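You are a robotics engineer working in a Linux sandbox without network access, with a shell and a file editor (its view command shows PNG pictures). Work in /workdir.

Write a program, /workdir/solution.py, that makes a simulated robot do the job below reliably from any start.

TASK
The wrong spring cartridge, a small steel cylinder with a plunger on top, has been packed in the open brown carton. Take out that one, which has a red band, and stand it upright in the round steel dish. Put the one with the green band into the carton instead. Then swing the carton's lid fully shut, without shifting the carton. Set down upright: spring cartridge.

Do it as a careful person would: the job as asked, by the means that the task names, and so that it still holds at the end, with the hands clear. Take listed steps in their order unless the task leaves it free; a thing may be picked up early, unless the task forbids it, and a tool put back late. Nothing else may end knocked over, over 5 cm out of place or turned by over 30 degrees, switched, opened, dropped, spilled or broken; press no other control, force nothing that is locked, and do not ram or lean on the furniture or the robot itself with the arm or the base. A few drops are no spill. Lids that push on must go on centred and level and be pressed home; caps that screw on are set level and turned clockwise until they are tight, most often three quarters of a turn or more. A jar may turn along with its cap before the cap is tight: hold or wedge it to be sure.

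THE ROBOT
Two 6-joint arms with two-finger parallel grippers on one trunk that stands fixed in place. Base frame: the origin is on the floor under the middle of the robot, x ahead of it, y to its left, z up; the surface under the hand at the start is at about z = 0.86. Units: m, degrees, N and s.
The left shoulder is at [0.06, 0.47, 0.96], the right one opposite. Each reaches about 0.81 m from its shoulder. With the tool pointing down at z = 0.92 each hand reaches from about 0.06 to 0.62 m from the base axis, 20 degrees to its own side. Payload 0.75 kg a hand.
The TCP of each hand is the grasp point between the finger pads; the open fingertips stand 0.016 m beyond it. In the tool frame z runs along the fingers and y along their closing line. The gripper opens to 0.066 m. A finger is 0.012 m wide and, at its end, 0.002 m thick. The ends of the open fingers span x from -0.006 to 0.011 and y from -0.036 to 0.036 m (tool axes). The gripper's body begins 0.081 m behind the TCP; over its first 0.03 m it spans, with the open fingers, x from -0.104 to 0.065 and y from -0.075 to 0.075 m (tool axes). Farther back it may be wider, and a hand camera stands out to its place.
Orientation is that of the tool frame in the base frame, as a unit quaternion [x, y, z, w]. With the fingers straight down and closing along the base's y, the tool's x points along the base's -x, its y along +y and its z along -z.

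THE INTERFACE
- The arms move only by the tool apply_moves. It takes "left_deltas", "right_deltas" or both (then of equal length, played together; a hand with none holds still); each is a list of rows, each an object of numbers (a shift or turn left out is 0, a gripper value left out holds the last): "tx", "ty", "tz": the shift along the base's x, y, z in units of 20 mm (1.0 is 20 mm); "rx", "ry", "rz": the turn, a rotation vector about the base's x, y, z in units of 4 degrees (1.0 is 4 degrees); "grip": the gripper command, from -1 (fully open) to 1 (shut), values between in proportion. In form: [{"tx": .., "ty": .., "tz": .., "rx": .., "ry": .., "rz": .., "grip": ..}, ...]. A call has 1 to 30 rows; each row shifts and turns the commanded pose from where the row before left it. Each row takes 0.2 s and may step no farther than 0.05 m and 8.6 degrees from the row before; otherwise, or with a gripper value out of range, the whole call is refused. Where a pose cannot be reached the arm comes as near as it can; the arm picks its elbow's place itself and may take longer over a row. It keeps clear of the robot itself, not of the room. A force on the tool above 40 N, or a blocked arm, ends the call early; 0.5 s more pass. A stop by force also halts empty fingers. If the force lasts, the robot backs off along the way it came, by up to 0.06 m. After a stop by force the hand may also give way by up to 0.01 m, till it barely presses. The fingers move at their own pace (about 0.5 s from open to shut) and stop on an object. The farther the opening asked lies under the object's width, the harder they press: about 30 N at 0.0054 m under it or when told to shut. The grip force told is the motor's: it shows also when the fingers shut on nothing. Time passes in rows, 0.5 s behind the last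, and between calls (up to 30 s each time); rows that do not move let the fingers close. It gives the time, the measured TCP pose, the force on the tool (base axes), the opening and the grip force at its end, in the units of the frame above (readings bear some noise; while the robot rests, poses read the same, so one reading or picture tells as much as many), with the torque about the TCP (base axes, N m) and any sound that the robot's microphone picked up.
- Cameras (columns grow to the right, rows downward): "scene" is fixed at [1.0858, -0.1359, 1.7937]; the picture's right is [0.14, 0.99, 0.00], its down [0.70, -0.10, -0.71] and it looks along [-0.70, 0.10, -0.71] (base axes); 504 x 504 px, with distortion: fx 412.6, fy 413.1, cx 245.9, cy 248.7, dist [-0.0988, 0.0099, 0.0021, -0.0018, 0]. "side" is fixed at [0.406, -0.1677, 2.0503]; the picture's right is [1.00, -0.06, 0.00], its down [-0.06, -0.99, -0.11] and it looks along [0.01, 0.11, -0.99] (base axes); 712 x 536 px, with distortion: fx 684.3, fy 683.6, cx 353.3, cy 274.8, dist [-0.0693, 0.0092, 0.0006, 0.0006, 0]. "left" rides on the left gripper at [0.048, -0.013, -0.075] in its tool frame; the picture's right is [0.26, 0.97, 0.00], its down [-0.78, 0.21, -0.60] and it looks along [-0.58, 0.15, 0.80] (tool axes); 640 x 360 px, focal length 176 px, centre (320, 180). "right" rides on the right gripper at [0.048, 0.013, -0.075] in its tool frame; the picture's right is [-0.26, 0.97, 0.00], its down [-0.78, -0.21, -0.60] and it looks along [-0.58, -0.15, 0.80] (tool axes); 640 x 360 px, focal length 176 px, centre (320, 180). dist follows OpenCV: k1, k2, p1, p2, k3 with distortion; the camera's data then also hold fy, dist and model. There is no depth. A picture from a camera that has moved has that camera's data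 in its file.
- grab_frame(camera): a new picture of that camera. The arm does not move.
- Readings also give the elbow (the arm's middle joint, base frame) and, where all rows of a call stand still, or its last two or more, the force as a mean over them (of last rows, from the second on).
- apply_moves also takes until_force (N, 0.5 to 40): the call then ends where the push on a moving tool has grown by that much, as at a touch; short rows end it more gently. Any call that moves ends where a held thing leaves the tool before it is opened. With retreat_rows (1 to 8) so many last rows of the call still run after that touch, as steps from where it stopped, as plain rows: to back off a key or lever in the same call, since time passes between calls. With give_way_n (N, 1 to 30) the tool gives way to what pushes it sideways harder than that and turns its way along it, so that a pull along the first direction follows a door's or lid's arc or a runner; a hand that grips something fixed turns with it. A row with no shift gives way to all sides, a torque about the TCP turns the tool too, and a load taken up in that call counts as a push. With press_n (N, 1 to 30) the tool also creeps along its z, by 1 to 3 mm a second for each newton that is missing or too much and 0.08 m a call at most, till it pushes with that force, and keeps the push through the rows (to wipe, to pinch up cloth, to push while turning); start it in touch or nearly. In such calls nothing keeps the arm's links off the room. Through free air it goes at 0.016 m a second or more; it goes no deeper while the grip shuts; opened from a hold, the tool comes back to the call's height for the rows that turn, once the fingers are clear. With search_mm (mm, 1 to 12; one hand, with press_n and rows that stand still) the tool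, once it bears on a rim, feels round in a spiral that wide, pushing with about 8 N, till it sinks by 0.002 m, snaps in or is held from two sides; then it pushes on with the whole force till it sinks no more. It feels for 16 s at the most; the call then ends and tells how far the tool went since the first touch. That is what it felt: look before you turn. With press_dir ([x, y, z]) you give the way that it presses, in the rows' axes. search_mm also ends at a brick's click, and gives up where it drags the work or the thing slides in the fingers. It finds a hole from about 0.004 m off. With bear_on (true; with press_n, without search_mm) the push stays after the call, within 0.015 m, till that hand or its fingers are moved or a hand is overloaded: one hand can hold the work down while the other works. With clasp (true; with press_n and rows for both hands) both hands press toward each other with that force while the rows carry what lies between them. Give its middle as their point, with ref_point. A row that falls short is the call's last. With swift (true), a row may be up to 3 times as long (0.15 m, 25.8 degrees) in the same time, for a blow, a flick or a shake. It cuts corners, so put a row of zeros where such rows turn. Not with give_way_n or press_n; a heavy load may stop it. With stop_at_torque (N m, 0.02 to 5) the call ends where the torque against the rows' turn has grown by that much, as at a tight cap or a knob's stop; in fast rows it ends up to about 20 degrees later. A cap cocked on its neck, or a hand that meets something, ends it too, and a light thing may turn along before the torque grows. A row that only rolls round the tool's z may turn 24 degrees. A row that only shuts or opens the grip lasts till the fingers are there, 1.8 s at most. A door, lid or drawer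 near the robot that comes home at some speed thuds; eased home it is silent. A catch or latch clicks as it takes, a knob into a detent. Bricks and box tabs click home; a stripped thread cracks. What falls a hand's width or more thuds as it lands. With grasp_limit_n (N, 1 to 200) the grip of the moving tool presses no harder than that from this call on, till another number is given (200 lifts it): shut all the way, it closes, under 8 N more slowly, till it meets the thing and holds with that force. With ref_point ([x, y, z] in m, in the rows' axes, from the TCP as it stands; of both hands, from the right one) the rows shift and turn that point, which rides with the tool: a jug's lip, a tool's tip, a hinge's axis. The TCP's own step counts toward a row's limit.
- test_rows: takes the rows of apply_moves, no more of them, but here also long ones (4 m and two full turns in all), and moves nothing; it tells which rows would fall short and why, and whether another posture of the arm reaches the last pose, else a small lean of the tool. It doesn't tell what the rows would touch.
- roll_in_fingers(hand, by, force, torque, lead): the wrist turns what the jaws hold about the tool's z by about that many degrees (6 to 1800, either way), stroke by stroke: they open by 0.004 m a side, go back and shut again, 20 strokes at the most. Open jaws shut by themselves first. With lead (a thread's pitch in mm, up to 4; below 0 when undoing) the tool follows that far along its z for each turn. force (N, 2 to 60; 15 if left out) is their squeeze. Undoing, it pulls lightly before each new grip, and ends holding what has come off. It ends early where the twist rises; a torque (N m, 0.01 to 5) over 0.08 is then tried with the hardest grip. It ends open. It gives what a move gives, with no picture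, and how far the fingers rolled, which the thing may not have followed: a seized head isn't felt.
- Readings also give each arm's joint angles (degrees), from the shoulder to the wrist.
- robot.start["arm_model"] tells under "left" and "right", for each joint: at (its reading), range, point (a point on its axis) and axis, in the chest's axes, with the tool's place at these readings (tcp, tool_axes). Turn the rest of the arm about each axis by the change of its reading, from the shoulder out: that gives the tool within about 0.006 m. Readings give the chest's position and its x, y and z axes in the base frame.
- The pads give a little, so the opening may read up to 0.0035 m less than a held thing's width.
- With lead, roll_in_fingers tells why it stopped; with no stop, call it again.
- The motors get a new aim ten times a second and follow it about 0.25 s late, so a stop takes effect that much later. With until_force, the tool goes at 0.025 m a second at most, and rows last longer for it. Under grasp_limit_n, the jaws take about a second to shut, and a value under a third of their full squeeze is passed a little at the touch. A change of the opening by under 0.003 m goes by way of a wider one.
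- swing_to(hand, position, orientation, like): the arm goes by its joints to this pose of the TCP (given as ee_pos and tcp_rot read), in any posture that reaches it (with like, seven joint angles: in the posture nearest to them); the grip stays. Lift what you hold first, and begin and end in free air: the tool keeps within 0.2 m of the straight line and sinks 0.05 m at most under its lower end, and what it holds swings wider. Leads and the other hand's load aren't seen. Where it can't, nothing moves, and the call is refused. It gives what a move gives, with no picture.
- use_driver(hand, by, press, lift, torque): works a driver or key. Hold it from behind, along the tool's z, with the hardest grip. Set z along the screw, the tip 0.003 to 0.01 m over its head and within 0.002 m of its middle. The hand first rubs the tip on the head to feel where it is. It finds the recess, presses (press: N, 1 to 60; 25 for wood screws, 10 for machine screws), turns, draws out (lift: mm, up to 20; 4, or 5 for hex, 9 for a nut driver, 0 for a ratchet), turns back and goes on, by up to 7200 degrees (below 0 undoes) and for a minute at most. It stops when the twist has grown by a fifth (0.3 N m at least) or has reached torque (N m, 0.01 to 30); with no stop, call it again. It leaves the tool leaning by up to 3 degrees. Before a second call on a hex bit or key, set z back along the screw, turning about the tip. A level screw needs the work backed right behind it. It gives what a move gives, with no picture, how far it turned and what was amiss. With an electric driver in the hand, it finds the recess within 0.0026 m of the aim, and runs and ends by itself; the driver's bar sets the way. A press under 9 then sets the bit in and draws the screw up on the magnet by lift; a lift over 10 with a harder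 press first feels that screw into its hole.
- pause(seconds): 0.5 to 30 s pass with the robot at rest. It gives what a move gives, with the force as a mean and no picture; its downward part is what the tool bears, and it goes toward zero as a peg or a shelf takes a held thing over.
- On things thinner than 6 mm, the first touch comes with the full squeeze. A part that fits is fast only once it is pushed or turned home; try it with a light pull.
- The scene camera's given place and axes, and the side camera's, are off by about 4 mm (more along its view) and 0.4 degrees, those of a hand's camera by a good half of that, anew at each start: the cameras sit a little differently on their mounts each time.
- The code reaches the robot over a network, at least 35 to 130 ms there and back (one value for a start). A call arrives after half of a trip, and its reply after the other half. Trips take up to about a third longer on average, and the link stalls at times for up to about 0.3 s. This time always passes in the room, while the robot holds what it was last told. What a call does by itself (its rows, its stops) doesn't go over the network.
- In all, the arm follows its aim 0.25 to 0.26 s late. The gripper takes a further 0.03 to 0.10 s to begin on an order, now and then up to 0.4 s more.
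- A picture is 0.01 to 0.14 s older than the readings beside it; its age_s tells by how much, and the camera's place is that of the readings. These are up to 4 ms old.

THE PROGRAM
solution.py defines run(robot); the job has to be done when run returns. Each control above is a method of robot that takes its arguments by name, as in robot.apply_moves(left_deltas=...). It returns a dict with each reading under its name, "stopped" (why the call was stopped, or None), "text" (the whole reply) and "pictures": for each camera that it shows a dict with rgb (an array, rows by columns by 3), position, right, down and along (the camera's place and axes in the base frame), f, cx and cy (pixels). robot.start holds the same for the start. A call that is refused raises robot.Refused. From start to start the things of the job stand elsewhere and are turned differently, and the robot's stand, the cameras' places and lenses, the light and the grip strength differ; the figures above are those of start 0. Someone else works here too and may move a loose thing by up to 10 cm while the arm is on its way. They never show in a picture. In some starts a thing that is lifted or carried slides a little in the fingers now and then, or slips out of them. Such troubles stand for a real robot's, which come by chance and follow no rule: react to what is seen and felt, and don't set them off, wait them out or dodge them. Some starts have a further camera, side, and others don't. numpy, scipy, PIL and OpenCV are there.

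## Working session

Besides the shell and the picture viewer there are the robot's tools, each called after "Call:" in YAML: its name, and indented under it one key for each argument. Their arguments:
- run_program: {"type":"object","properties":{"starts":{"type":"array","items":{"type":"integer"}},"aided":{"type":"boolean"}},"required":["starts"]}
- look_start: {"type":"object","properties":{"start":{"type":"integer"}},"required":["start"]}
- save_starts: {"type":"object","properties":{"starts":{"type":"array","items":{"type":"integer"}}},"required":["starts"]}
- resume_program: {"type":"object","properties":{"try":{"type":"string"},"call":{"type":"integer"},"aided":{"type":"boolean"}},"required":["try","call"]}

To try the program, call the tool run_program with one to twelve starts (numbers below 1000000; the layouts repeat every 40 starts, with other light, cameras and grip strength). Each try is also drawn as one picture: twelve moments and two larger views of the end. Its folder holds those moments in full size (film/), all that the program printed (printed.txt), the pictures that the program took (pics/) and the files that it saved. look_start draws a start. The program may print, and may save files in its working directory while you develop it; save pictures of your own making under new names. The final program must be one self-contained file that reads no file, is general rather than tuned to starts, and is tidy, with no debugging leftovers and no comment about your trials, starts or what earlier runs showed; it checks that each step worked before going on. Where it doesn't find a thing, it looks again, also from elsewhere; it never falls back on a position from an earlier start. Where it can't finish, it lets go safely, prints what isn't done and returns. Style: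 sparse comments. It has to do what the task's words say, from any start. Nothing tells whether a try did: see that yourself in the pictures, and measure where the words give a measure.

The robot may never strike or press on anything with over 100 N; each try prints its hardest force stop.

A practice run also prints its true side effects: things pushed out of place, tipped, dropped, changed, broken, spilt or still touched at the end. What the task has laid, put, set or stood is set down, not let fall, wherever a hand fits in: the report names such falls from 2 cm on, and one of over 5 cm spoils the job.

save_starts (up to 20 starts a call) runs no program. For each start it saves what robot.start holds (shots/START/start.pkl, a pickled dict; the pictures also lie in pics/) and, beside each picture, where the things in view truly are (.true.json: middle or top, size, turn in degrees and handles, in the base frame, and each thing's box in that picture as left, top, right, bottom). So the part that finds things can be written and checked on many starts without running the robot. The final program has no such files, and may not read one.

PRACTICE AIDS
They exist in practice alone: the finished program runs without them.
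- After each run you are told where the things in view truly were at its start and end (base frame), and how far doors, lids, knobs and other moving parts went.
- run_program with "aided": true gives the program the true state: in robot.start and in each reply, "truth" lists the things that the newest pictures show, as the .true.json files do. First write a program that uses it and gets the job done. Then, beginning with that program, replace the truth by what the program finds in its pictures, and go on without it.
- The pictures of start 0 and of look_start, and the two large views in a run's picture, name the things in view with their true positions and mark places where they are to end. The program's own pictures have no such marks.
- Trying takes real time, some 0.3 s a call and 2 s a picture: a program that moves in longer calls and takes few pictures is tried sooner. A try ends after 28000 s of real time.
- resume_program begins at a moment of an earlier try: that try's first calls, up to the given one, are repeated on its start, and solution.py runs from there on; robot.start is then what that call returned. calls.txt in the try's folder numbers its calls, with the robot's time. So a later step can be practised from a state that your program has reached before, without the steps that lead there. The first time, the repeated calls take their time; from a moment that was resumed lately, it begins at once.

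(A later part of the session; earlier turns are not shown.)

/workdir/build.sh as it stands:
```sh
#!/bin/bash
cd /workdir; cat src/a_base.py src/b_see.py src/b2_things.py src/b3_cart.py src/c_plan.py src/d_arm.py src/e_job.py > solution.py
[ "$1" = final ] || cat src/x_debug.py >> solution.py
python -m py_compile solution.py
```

```bash
cd /workdir && for r in 034_start147 034_start167 030_start127 030_start129 026_start87; do echo == $r; grep -B3 -A1 "passed its limit" runs/$r/moves.txt | cut -c1-150; done; echo; awk '{print}' runs/042_start667/moves.txt | cut -c1-130 | sed -n 1,40p
```

```text
== 034_start147
29 44.2 right 2 [449  -4 888] 0.0461 0.0 [-5.8, -8.7, -8.5] [53.4, 56.6, 0.0, 31.8, -9.8, 85.1, 109.8] None {'parts': [([450, 1, 876], 0), ([315, -268
30 45.2 right 2 [450  -2 892] 0.0461 0.0 [-6.9, -9.1, -8.1] [53.4, 56.6, 0.0, 31.1, -9.8, 85.0, 109.8] None {'parts': [([450, 1, 876], 0), ([315, -268
32 47.3 right 3 [450   0 894] 0.0212 33.1 [18.9, 26.4, 0.6] [53.4, 56.4, 0.0, 31.1, -9.4, 84.7, 109.8] None {'parts': [([451, 3, 879], 12), ([315, -26
33 48.6 right 3 [449  -2 899] 0.0212 33.5 [-21.3, -29.3, -5.2] [53.2, 54.9, 0.0, 33.2, -9.0, 83.5, 111.0] stopped in row 2 (right hand): the force on 
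36 51.9 right 3 [451  -5 897] 0.0209 33.2 [20.3, 27.9, 3.4] [53.5, 54.9, 0.0, 33.7, -11.0, 83.6, 115.8] None {'parts': [([453, -2, 882], 13), ([315, -
37 53.5 right 3 [451  -4 908] 0.0209 33.0 [8.1, 10.6, 3.1] [53.5, 53.9, 0.0, 33.5, -10.8, 83.9, 116.3] stopped in row 3 (right hand): the force on the
40 56.8 right 3 [452  -5 904] 0.0209 32.6 [11.1, 15.5, 4.2] [53.6, 53.7, 0.0, 34.8, -11.7, 82.9, 116.6] stopped in row 3 (right hand): the force on th
43 60.2 right 3 [450  -4 903] 0.0209 33.3 [14.4, 19.1, -1.0] [54.0, 53.7, 0.0, 35.1, -12.4, 82.7, 117.1] None {'parts': [([453, -2, 888], 14), ([315, 
44 61.4 right 3 [452  -2 916] 0.0209 33.2 [20.8, 28.7, 0.0] [54.2, 52.4, 0.0, 35.2, -12.7, 82.3, 117.0] None {'parts': [([454, 1, 902], 16), ([315, -2
45 62.4 right 3 [452  -3 927] 0.0209 33.2 [-21.4, -30.1, -6.7] [54.2, 50.7, 0.0, 36.8, -13.0, 81.4, 117.0] stopped in row 3 (right hand): the force on
48 65.6 right 3 [451  -2 920] 0.0 25.6 [22.3, 32.8, 2.9] [54.2, 49.3, 0.0, 40.7, -12.6, 77.7, 112.5] None {'parts': [([455, 4, 876], 0), ([315, -268, 
== 034_start167
25 36.6 right 2 [445  53 887] 0.0459 0.0 [16.4, 28.4, 7.7] [57.1, 59.9, 0.0, 27.3, -11.9, 75.6, -9.6] None {'parts': [([450, 51, 876], 0), ([315, -242
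26 37.7 right 2 [446  54 897] 0.046 0.1 [-2.1, -3.5, -0.2] [57.1, 60.2, 0.0, 25.0, -11.9, 77.0, -8.9] None {'parts': [([450, 51, 876], 0), ([315, -242
28 39.8 right 3 [447  54 895] 0.0211 28.8 [17.9, 25.6, 6.5] [57.1, 59.7, 0.0, 26.4, -12.1, 75.8, -8.7] None {'parts': [([451, 51, 879], 11), ([315, -2
29 41.6 right 3 [445  50 896] 0.0211 27.7 [-0.4, -1.5, 0.0] [57.6, 55.7, 0.0, 34.3, -14.0, 71.3, -0.6] stopped in row 3 (right hand): the force on the
32 44.9 right 3 [446  54 895] 0.0211 27.2 [8.2, 12.7, -1.6] [56.9, 55.7, 0.0, 34.4, -11.4, 69.8, -1.5] None {'parts': [([450, 52, 879], 8), ([315, -24
33 46.1 right 3 [448  56 902] 0.0211 28.3 [16.3, 25.8, -1.3] [56.7, 55.2, 0.0, 34.4, -11.0, 69.3, -2.2] None {'parts': [([452, 53, 886], 9), ([315, -2
34 47.1 right 2 [449  56 908] 0.0211 27.9 [9.5, 15.2, -5.6] [56.7, 54.8, 0.0, 34.0, -11.0, 69.5, -2.2] None {'parts': [([453, 54, 892], 9), ([315, -24
35 48.5 right 3 [453  59 930] 0.0211 27.7 [1.7, 1.3, 1.2] [57.4, 53.3, 0.0, 34.1, -14.5, 68.4, 4.5] stopped in row 3 (right hand): the force on the to
38 51.7 right 3 [453  57 924] 0.0211 28.0 [-18.5, -28.8, -5.7] [57.8, 51.9, 0.0, 38.0, -16.5, 65.6, 6.5] stopped in row 3 (right hand): the force on t
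41 55.1 right 3 [457  62 928] 0.0211 27.8 [2.0, 4.4, 0.3] [57.7, 52.0, 0.0, 37.7, -16.7, 64.1, 6.7] None {'parts': [([462, 59, 912], 14), ([315, -242,
42 56.1 right 2 [457  63 928] 0.0211 27.9 [11.6, 18.2, -0.7] [57.6, 51.9, 0.0, 38.0, -16.5, 63.4, 6.7] None {'parts': [([463, 60, 911], 14), ([315, -2
43 57.1 right 2 [458  62 930] 0.0211 27.7 [-2.5, -2.7, -10.4] [57.5, 51.9, 0.0, 37.6, -16.2, 64.1, 6.4] None {'parts': [([463, 59, 913], 14), ([315, -
44 58.3 right 2 [460  62 942] 0.0211 27.6 [-3.8, -6.1, -1.6] [57.6, 50.8, 0.0, 37.8, -16.9, 63.4, 7.1] stopped in row 2 (right hand): the force on the
47 62.1 right 3 [459  62 935] 0.0211 28.3 [20.5, 31.8, 1.6] [57.6, 49.4, 0.0, 41.9, -17.3, 59.8, 8.3] None {'parts': [([465, 60, 919], 16), ([315, -24
== 030_start127
26 39.6 right 3 [446  54 896] 0.021 32.7 [-12.2, -20.4, 0.0] [58.0, 56.1, 0.0, 34.0, -15.3, 70.5, -5.6] None {'parts': [([451, 51, 879], 10), ([315, -
27 41.3 right 3 [446  54 896] 0.021 32.5 [-1.6, -3.1, -2.1] [57.7, 56.1, 0.0, 33.9, -14.2, 70.6, -2.6] None {'parts': [([450, 51, 878], 8), ([315, -24
28 42.5 right 3 [446  54 896] 0.021 33.4 [11.4, 19.6, -2.5] [57.6, 56.0, 0.0, 34.0, -13.8, 70.4, -2.4] None {'parts': [([450, 52, 878], 8), ([315, -24
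29 43.5 right 2 [446  55 898] 0.021 32.4 [10.6, 16.4, 4.7] [57.5, 55.5, 0.0, 34.6, -13.4, 69.8, -2.2] stopped in row 2 (right hand): the force on the 
32 47.1 right 3 [447  60 899] 0.021 33.1 [14.2, 23.0, 0.6] [56.9, 55.5, 0.0, 34.4, -10.7, 68.3, -3.5] None {'parts': [([452, 58, 883], 6), ([315, -242
33 48.3 right 3 [448  59 902] 0.021 32.6 [-3.2, -3.4, -10.5] [56.7, 55.5, 0.0, 33.9, -10.5, 68.7, -3.8] None {'parts': [([452, 58, 885], 6), ([315, -2
34 49.5 right 2 [450  61 917] 0.021 33.0 [-2.9, -6.0, -1.6] [56.7, 54.0, 0.0, 34.5, -10.7, 67.7, -3.9] stopped in row 2 (right hand): the force on the
37 53.3 right 3 [449  60 909] 0.021 32.4 [-0.2, 0.2, 1.8] [56.7, 53.0, 0.0, 37.9, -10.9, 65.2, 0.2] stopped in row 3 (right hand): the force on the to
40 57.3 right 3 [455  70 927] 0.021 33.0 [-15.9, -22.9, -2.8] [55.7, 53.3, 0.0, 34.7, -7.3, 64.5, -6.6] None {'parts': [([460, 69, 911], 9), ([315, -2
41 58.6 right 3 [456  69 910] 0.021 33.1 [10.9, 15.5, 4.0] [55.5, 52.6, 0.0, 39.3, -7.1, 60.0, -6.8] stopped in row 3 (right hand): the force on the t
44 62.0 right 3 [455  67 916] 0.021 33.2 [-11.2, -18.8, -8.0] [55.5, 52.7, 0.0, 37.8, -7.1, 62.1, -7.0] None {'parts': [([461, 67, 900], 8), ([315, -2
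45 63.0 right 2 [455  70 929] 0.021 32.4 [-15.5, -20.9, -6.4] [55.5, 52.8, 0.0, 35.2, -6.3, 63.8, -7.8] None {'parts': [([460, 70, 914], 9), ([315, -2
46 64.1 right 2 [456  69 920] 0.021 32.9 [-15.9, -25.9, -5.3] [55.4, 51.4, 0.0, 39.9, -6.8, 59.6, -7.0] stopped in row 2 (right hand): the force on th
49 67.9 right 3 [455  66 921] 0.021 33.3 [17.3, 24.7, 0.2] [56.2, 51.4, 0.0, 39.7, -9.9, 61.0, -1.0] None {'parts': [([461, 65, 905], 9), ([315, -242,
50 69.1 right 3 [453  63 927] 0.021 32.7 [17.3, 23.8, -2.1] [56.3, 50.4, 0.0, 40.3, -10.1, 61.7, -0.4] None {'parts': [([458, 63, 912], 9), ([315, -24
51 70.1 right 2 [452  63 934] 0.021 32.6 [-6.5, -9.7, -1.5] [56.4, 49.4, 0.0, 41.1, -10.2, 61.3, -0.3] stopped in row 2 (right hand): the force on the
54 73.8 right 3 [450  60 930] 0.021 33.0 [18.3, 26.7, 0.4] [56.4, 49.4, 0.0, 41.4, -10.3, 62.3, -0.4] None {'parts': [([455, 59, 914], 9), ([315, -242
55 75.0 right 3 [449  58 944] 0.021 33.5 [18.2, 26.8, -0.4] [56.4, 48.0, 0.0, 41.5, -10.2, 63.1, -0.4] None {'parts': [([454, 57, 929], 9), ([315, -24
56 76.2 right 3 [446  56 959] 0.021 33.4 [-1.5, -1.9, -10.1] [56.4, 46.8, 0.0, 41.0, -9.7, 64.7, -1.2] None {'parts': [([451, 56, 943], 9), ([315, -24
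57 77.4 right 3 [444  53 985] 0.021 32.7 [20.7, 31.9, 4.4] [56.4, 44.4, 0.0, 41.0, -9.8, 65.7, -1.3] None {'parts': [([449, 53, 969], 10), ([315, -242
58 78.0 right 6 [444  52 985] 0.021 32.8 [2.0, 2.0, 1.4] [56.4, 44.3, 0.0, 41.1, -9.9, 65.9, -1.3] stopped in row 1 (right hand): the force on the too
61 82.8 right 6 [ 427   26 1040] 0.021 32.9 [6.1, 10.9, -4.4] [56.5, 37.3, 0.0, 42.7, -9.6, 72.7, -2.3] None {'parts': [([430, 27, 1024], 9), ([315, -
== 030_start129
28 41.5 right 2 [496   6 887] 0.046 0.0 [19.4, 24.5, -0.4] [50.0, 55.4, 0.0, 36.0, -8.7, 69.7, -6.1] None {'parts': [([500, 1, 876], 0), ([344, -227, 
29 42.5 right 2 [496   6 894] 0.046 0.1 [-8.2, -12.2, -8.3] [50.1, 55.3, 0.0, 34.9, -8.7, 71.0, -6.1] None {'parts': [([500, 1, 876], 0), ([344, -227,
31 44.8 right 3 [496   7 896] 0.021 26.3 [-1.4, -2.6, 0.1] [50.1, 55.3, 0.0, 34.7, -8.8, 71.0, -6.3] None {'parts': [([500, 1, 879], 10), ([344, -227,
32 46.6 right 3 [497  12 900] 0.021 26.2 [-3.1, -4.3, -0.1] [49.7, 54.6, 0.0, 35.2, -6.6, 69.3, -7.1] stopped in row 3 (right hand): the force on the 
35 50.4 right 3 [497  14 897] 0.021 26.1 [24.1, 28.5, 0.8] [49.7, 54.7, 0.0, 35.9, -6.4, 68.1, -2.3] None {'parts': [([501, 9, 880], 7), ([344, -227, 
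36 51.4 right 3 [497  14 903] 0.021 25.6 [-12.8, -15.0, -2.8] [49.7, 54.0, 0.0, 36.1, -6.2, 68.2, -2.3] stopped in row 3 (right hand): the force on th
39 54.6 right 3 [500  18 910] 0.021 25.4 [-15.7, -19.7, -6.7] [50.3, 54.0, 0.0, 35.3, -8.4, 67.5, 3.9] None {'parts': [([504, 13, 893], 8), ([344, -22
40 55.5 right 2 [501  19 910] 0.021 25.8 [21.1, 24.9, 2.5] [50.4, 54.1, 0.0, 35.3, -8.5, 67.1, 4.0] None {'parts': [([505, 14, 893], 9), ([344, -227, 
41 56.5 right 2 [500  20 910] 0.021 25.9 [19.2, 21.0, -2.5] [50.5, 54.0, 0.0, 35.3, -8.5, 67.1, 4.1] None {'parts': [([504, 15, 893], 9), ([344, -227,
42 57.5 right 2 [499  20 918] 0.021 26.7 [24.0, 30.7, 2.3] [50.5, 54.0, 0.0, 33.9, -8.3, 68.4, 4.1] None {'parts': [([504, 15, 902], 9), ([344, -227, 
43 58.3 right 3 [499  20 922] 0.021 26.3 [-21.6, -27.8, -6.2] [50.5, 53.1, 0.0, 34.9, -8.4, 67.9, 4.1] stopped in row 2 (right hand): the force on the
46 62.5 right 3 [492  12 914] 0.021 26.4 [-21.9, -26.4, -5.5] [50.5, 51.3, 0.0, 39.4, -8.5, 67.2, 4.3] stopped in row 3 (right hand): the force on the
49 66.3 right 3 [490  13 924] 0.021 25.4 [-20.5, -23.1, -7.6] [50.0, 51.3, 0.0, 37.3, -5.9, 69.3, 2.5] None {'parts': [([494, 8, 908], 6), ([344, -227
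50 67.7 right 3 [494  13 925] 0.021 25.5 [0.3, -0.7, -0.2] [49.9, 50.8, 0.0, 38.6, -6.4, 67.3, 2.8] stopped in row 3 (right hand): the force on the to
53 71.7 right 3 [494  14 920] 0.021 26.0 [23.0, 27.7, 0.8] [49.9, 49.9, 0.0, 41.4, -6.5, 64.6, 3.1] None {'parts': [([498, 9, 903], 8), ([344, -227, 8
== 026_start87
21 34.3 right 3 [453  59 943] 0.0461 0.0 [3.3, 5.6, 7.5] [58.0, 49.8, 0.0, 39.1, -17.2, 64.6, 6.1] None {'parts': [([395, 70, 876], 0), ([315, -242, 8
22 35.4 right 3 [453  61 922] 0.0461 0.1 [-18.5, -30.5, -4.9] [58.3, 55.0, 0.0, 32.2, -17.2, 69.6, 4.6] None {'parts': [([373, 78, 876], 0), ([315, -2
23 36.4 right 2 [454  63 926] 0.0461 0.0 [3.6, 5.7, 4.3] [58.3, 55.6, 0.0, 30.4, -17.0, 70.2, 4.6] None {'parts': [([373, 78, 876], 0), ([315, -242, 8
24 37.6 right 3 [444  52 888] 0.0461 0.1 [-9.4, -15.4, -2.4] [57.9, 54.5, 0.0, 38.6, -15.1, 67.1, -0.3] stopped in row 3 (right hand): the force on th
25 39.0 right 3 [449  63 905] 0.0461 0.1 [-17.1, -24.4, -4.0] [56.5, 54.6, 0.0, 35.5, -9.6, 66.3, -7.9] None {'parts': [([373, 78, 876], 0), ([315, -2
26 40.1 right 3 [454  68 908] 0.0461 0.0 [7.5, 12.7, 1.4] [56.2, 54.6, 0.0, 35.3, -8.8, 64.2, -8.9] None {'parts': [([373, 78, 876], 0), ([315, -242, 
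27 41.1 right 2 [454  68 912] 0.0461 0.0 [19.1, 28.9, 2.4] [56.2, 54.5, 0.0, 34.8, -8.9, 64.8, -8.7] None {'parts': [([373, 78, 876], 0), ([315, -242,
28 42.0 right 2 [454  67 912] 0.0461 0.0 [-3.0, -6.5, -1.5] [56.2, 54.0, 0.0, 35.7, -9.1, 64.3, -8.6] stopped in row 2 (right hand): the force on the 
29 43.4 right 3 [456  69 909] 0.0461 0.0 [21.4, 32.5, 2.1] [56.8, 53.9, 0.0, 37.1, -11.8, 62.1, -2.3] None {'parts': [([373, 78, 876], 0), ([315, -242
30 44.8 right 3 [455  70 926] 0.0461 0.2 [-11.8, -18.8, -4.8] [56.9, 52.2, 0.0, 37.6, -12.1, 62.0, -1.8] stopped in row 3 (right hand): the force on t
31 46.2 right 3 [454  70 922] 0.0461 0.1 [21.0, 32.4, 2.5] [56.9, 50.6, 0.0, 41.8, -12.1, 58.2, -1.1] None {'parts': [([373, 78, 876], 0), ([315, -242
--
284 402.8 right 2 [448  75 908] 0.0212 19.6 [17.5, 24.1, 10.3] [54.1, 58.8, 0.0, 26.4, 1.7, 70.6, -14.0] None {'parts': [([451, -201, 887], 0), ([448,
285 403.8 right 2 [448  75 908] 0.0212 19.9 [17.1, 22.8, 11.0] [54.1, 58.5, 0.0, 27.0, 1.7, 69.9, -14.0] None {'parts': [([451, -201, 887], 0), ([448,
286 405.1 right 3 [448  75 907] 0.0461 0.1 [-3.1, -4.3, 0.5] [54.1, 58.6, 0.0, 26.9, 1.7, 70.1, -14.0] None {'parts': [([451, -201, 887], 0), ([447, 7
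287 406.4 right 4 [443  70 895] 0.0461 0.1 [-21.5, -29.4, -3.5] [54.6, 55.5, 0.0, 35.2, 0.3, 65.4, -11.3] stopped in row 3 (right hand): the force on 
288 407.7 right 3 [445  75 895] 0.0461 0.1 [7.4, 10.9, 0.3] [54.4, 55.7, 0.0, 35.2, 1.5, 63.5, -12.0] None {'parts': [([451, -201, 887], 0), ([447, 70
289 409.2 right 3 [447  75 897] 0.0461 0.1 [3.8, 5.2, 1.4] [54.3, 55.6, 0.0, 35.2, 1.0, 63.4, -11.7] stopped in row 3 (right hand): the force on the t
290 410.9 right 3 [447  78 888] 0.0461 0.0 [14.7, 20.9, 3.0] [54.3, 55.4, 0.0, 37.5, 1.8, 59.9, -11.7] stopped in row 3 (right hand): the force on the
291 412.2 right 3 [449  85 901] 0.0461 0.0 [-13.6, -17.7, -5.9] [53.5, 55.5, 0.0, 35.6, 5.8, 60.1, -18.7] None {'parts': [([451, -201, 887], 0), ([447
292 413.4 right 3 [451  84 903] 0.0461 0.1 [-0.8, -2.4, 1.5] [53.0, 53.5, 0.0, 39.8, 7.2, 56.4, -19.9] stopped in row 3 (right hand): the force on the
293 414.7 right 3 [449  80 898] 0.0461 0.1 [19.6, 26.2, 0.7] [54.0, 53.4, 0.0, 40.3, 3.2, 56.9, -12.7] None {'parts': [([451, -201, 887], 0), ([447, 7
294 415.7 right 3 [449  81 906] 0.0461 0.0 [-9.9, -14.3, -2.2] [54.0, 52.4, 0.0, 40.9, 3.2, 56.5, -12.6] stopped in row 3 (right hand): the force on t
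295 417.0 right 3 [446  78 906] 0.0461 0.1 [-11.6, -16.3, -7.0] [54.0, 52.4, 0.0, 40.5, 3.2, 58.2, -12.6] None {'parts': [([451, -201, 887], 0), ([447
296 418.3 right 3 [447  78 910] 0.0461 0.0 [23.1, 32.1, 0.8] [54.0, 52.3, 0.0, 40.1, 3.3, 58.4, -12.6] None {'parts': [([451, -201, 887], 0), ([447, 7
297 418.9 right 2 [447  78 911] 0.0461 0.0 [-0.9, -2.8, -0.5] [54.0, 52.1, 0.0, 40.2, 3.1, 58.4, -12.6] stopped in row 1 (right hand): the force on th
298 420.2 right 3 [444  75 909] 0.0461 0.0 [0.5, -0.2, -5.5] [54.0, 52.1, 0.0, 40.1, 3.0, 59.9, -12.5] None {'parts': [([451, -201, 887], 0), ([447, 7

3 6.7 right 16 [ 382  -76 1017] 0.066 0.0 [-10.5, -14.8, -5.0] [50.9, 10.1, 0.0, 90.8, -0.5, 48.0, 0.4] None {'parts': [([450, 1, 
4 7.7 right 2 [ 384  -70 1024] 0.066 0.1 [-11.1, -14.0, -4.9] [50.9, 10.4, 0.0, 89.4, 0.4, 48.0, -0.2] None {'parts': [([450, 1, 8
6 13.8 right 12 [ 243 -324 1019] 0.066 0.0 [10.1, 7.9, 4.7] [39.7, -45.5, 0.0, 140.3, -1.8, 52.8, 2.0] None {'parts': [([450, 1, 8
8 17.8 right 12 [ 393  -70 1015] 0.066 0.0 [-11.8, -14.4, -5.8] [50.9, 12.0, 0.0, 88.9, -2.1, 47.3, 2.0] None {'parts': [([450, 1,
9 18.9 right 2 [ 394  -66 1020] 0.066 0.0 [-10.0, -11.9, -3.9] [50.9, 12.5, 0.0, 87.2, -1.4, 48.3, 0.9] None {'parts': [([450, 1, 
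11 23.0 right 3 [ 395  -65 1022] 0.046 0.0 [-11.5, -15.1, -6.3] [50.9, 12.5, 0.0, 86.9, -1.8, 48.4, 1.1] None {'parts': [([450, 1,
12 27.5 right 17 [ 436  -10 1013] 0.046 0.1 [-17.8, -26.6, -10.8] [54.6, 38.7, 0.0, 43.2, -11.7, 79.9, 107.8] None {'parts': [([45
13 28.6 right 2 [ 437   -8 1021] 0.046 0.1 [-18.7, -27.2, -11.8] [54.7, 39.0, 0.0, 41.6, -11.9, 80.4, 107.9] None {'parts': [([450
15 35.2 right 21 [ 431  -17 1019] 0.046 0.0 [-11.7, -14.0, -4.7] [52.9, 37.4, 0.0, 43.8, -6.6, 81.6, -7.9] None {'parts': [([450, 
16 36.3 right 2 [ 437  -14 1025] 0.046 0.1 [5.6, 9.7, 7.9] [52.6, 38.1, 0.0, 41.5, -6.6, 81.6, -8.3] None {'parts': [([450, 1, 876
17 37.9 right 5 [442  -2 979] 0.046 0.1 [2.4, 2.9, 6.6] [52.9, 41.2, 0.0, 44.8, -6.7, 75.9, -7.3] None {'parts': [([450, 1, 876], 
19 40.1 right 3 [449   4 946] 0.046 0.0 [-0.4, -0.7, 4.4] [52.4, 43.1, 0.0, 47.7, -5.8, 70.2, -6.5] None {'parts': [([450, 1, 876]
20 41.3 right 3 [451   6 930] 0.046 0.1 [-14.3, -18.3, -1.6] [52.4, 44.8, 0.0, 47.6, -5.8, 69.3, -6.5] None {'parts': [([450, 1, 8
22 43.3 right 2 [456   9 921] 0.046 0.1 [-15.9, -20.1, -2.1] [52.3, 46.3, 0.0, 46.5, -6.3, 68.6, -6.1] None {'parts': [([450, 1, 8
23 44.5 right 3 [458  12 911] 0.046 0.1 [3.6, 5.9, 6.3] [52.2, 46.7, 0.0, 47.8, -5.7, 65.9, -6.0] None {'parts': [([450, 1, 876], 
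24 45.6 right 2 [456  11 905] 0.046 0.0 [0.6, 1.8, 3.1] [52.1, 46.8, 0.0, 48.7, -5.6, 65.6, -6.6] None {'parts': [([450, 1, 876], 
25 46.8 right 3 [452  -2 889] 0.046 0.0 [5.8, 6.6, 4.8] [52.5, 46.8, 0.0, 51.3, -8.3, 66.5, -5.0] None {'parts': [([450, 1, 876], 
27 48.8 right 2 [446  -3 888] 0.046 0.1 [-19.0, -23.9, -2.4] [52.6, 46.9, 0.0, 51.0, -7.0, 68.0, -4.9] None {'parts': [([450, 1, 8
28 49.9 right 2 [448  -2 891] 0.046 0.1 [-19.0, -22.8, -2.7] [52.4, 46.9, 0.0, 50.5, -6.5, 68.1, -5.3] None {'parts': [([450, 1, 8
29 50.9 right 2 [450  -2 892] 0.046 0.1 [-19.3, -22.7, -2.1] [52.1, 46.9, 0.0, 50.2, -6.2, 67.9, -5.6] None {'parts': [([450, 1, 8
31 53.3 right 3 [450  -1 893] 0.0211 30.4 [-9.3, -11.7, 0.6] [52.1, 46.9, 0.0, 50.1, -6.1, 67.9, -5.6] None {'parts': [([451, 0, 8
32 55.0 right 3 [451  -6 898] 0.0211 31.8 [5.0, 6.3, 1.0] [53.0, 47.0, 0.0, 49.2, -9.9, 70.1, 1.0] None {'parts': [([452, -5, 882]
33 56.1 right 2 [449  -4 898] 0.0211 31.1 [5.5, 7.7, -2.1] [53.3, 47.0, 0.0, 49.2, -10.0, 70.2, 1.4] None {'parts': [([450, -4, 88
34 57.1 right 2 [448  -5 898] 0.0211 30.7 [-0.7, -2.5, -8.0] [53.3, 47.0, 0.0, 49.1, -9.9, 70.6, 1.4] None {'parts': [([449, -4, 8
35 58.1 right 2 [449  -2 903] 0.0211 30.7 [20.2, 28.7, -0.3] [53.3, 46.5, 0.0, 49.3, -9.8, 69.7, 1.3] None {'parts': [([450, -1, 8
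36 59.4 right 3 [447  -5 914] 0.0211 31.4 [-2.7, -4.0, -10.2] [53.3, 45.6, 0.0, 48.7, -9.7, 71.5, 0.7] None {'parts': [([448, -4, 
37 60.4 right 2 [448  -4 917] 0.0211 31.1 [-1.4, -2.0, -8.6] [53.3, 45.6, 0.0, 48.3, -9.9, 71.6, 1.2] None {'parts': [([450, -3, 9
38 61.6 right 3 [449  -2 933] 0.0211 30.8 [-4.4, -7.2, -9.5] [53.3, 45.6, 0.0, 45.2, -9.7, 74.3, 0.7] None {'parts': [([450, -2, 9
39 62.8 right 3 [448  -3 950] 0.0211 31.0 [-3.4, -2.4, -9.0] [53.2, 45.6, 0.0, 41.8, -9.2, 77.8, -0.6] None {'parts': [([450, -2, 
40 65.1 right 8 [ 423  -37 1023] 0.0211 30.7 [2.3, 3.0, -8.4] [52.8, 36.3, 0.0, 44.2, -7.8, 87.0, -7.2] None {'parts': [([424, -37
41 66.5 right 4 [ 425  -38 1054] 0.0211 30.8 [6.9, 9.1, -1.7] [52.4, 34.9, 0.0, 41.0, -7.4, 88.4, -7.5] None {'parts': [([427, -38
42 69.1 right 10 [ 437 -282 1040] 0.0211 31.4 [16.9, 7.3, 3.4] [21.5, 5.9, 0.0, 87.6, 10.8, 78.0, -40.4] None {'parts': [([436, -2
43 70.4 right 3 [ 433 -285 1050] 0.0211 30.7 [7.5, 3.9, -4.1] [21.2, 4.5, 0.0, 87.6, 10.9, 78.7, -41.0] None {'parts': [([432, -28
45 72.3 right 2 [ 437 -282 1049] 0.0211 31.1 [-16.3, -7.4, -7.6] [21.7, 5.0, 0.0, 87.0, 10.2, 78.1, -40.6] None {'parts': [([437, 
46 73.3 right 2 [ 443 -279 1054] 0.0211 31.5 [-15.5, -7.3, -7.8] [22.0, 5.3, 0.0, 85.8, 9.9, 77.6, -39.9] None {'parts': [([443, -
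47 75.1 right 6 [ 439 -280  995] 0.0211 30.4 [2.4, 1.6, 6.7] [21.9, 6.1, 0.0, 96.2, 10.8, 66.8, -42.2] None {'parts': [([440, -278
49 77.2 right 4 [ 439 -282  949] 0.0211 30.9 [3.0, -0.1, 7.3] [21.9, 8.3, 0.0, 102.4, 11.3, 58.5, -43.8] None {'parts': [([439, -2
51 79.1 right 3 [ 438 -282  919] 0.0211 31.0 [3.3, 0.3, 6.2] [22.0, 10.4, 0.0, 105.7, 12.0, 53.1, -45.0] None {'parts': [([439, -2
53 81.2 right 2 [ 439 -278  913] 0.0211 31.0 [2.0, -0.4, 5.1] [22.4, 11.2, 0.0, 105.8, 12.0, 52.2, -45.1] None {'parts': [([439, -
54 82.2 right 2 [ 439 -278  910] 0.0211 31.2 [3.8, 1.7, 6.3] [22.4, 11.6, 0.0, 106.0, 12.0, 51.7, -45.2] None {'parts': [([440, -2
```

```bash
cd /workdir && ./build.sh final && cmp solution.py old/solution_v32_final.py && cmp solution.py runs/041_start667/solution.py && echo same
```

```text
same
```

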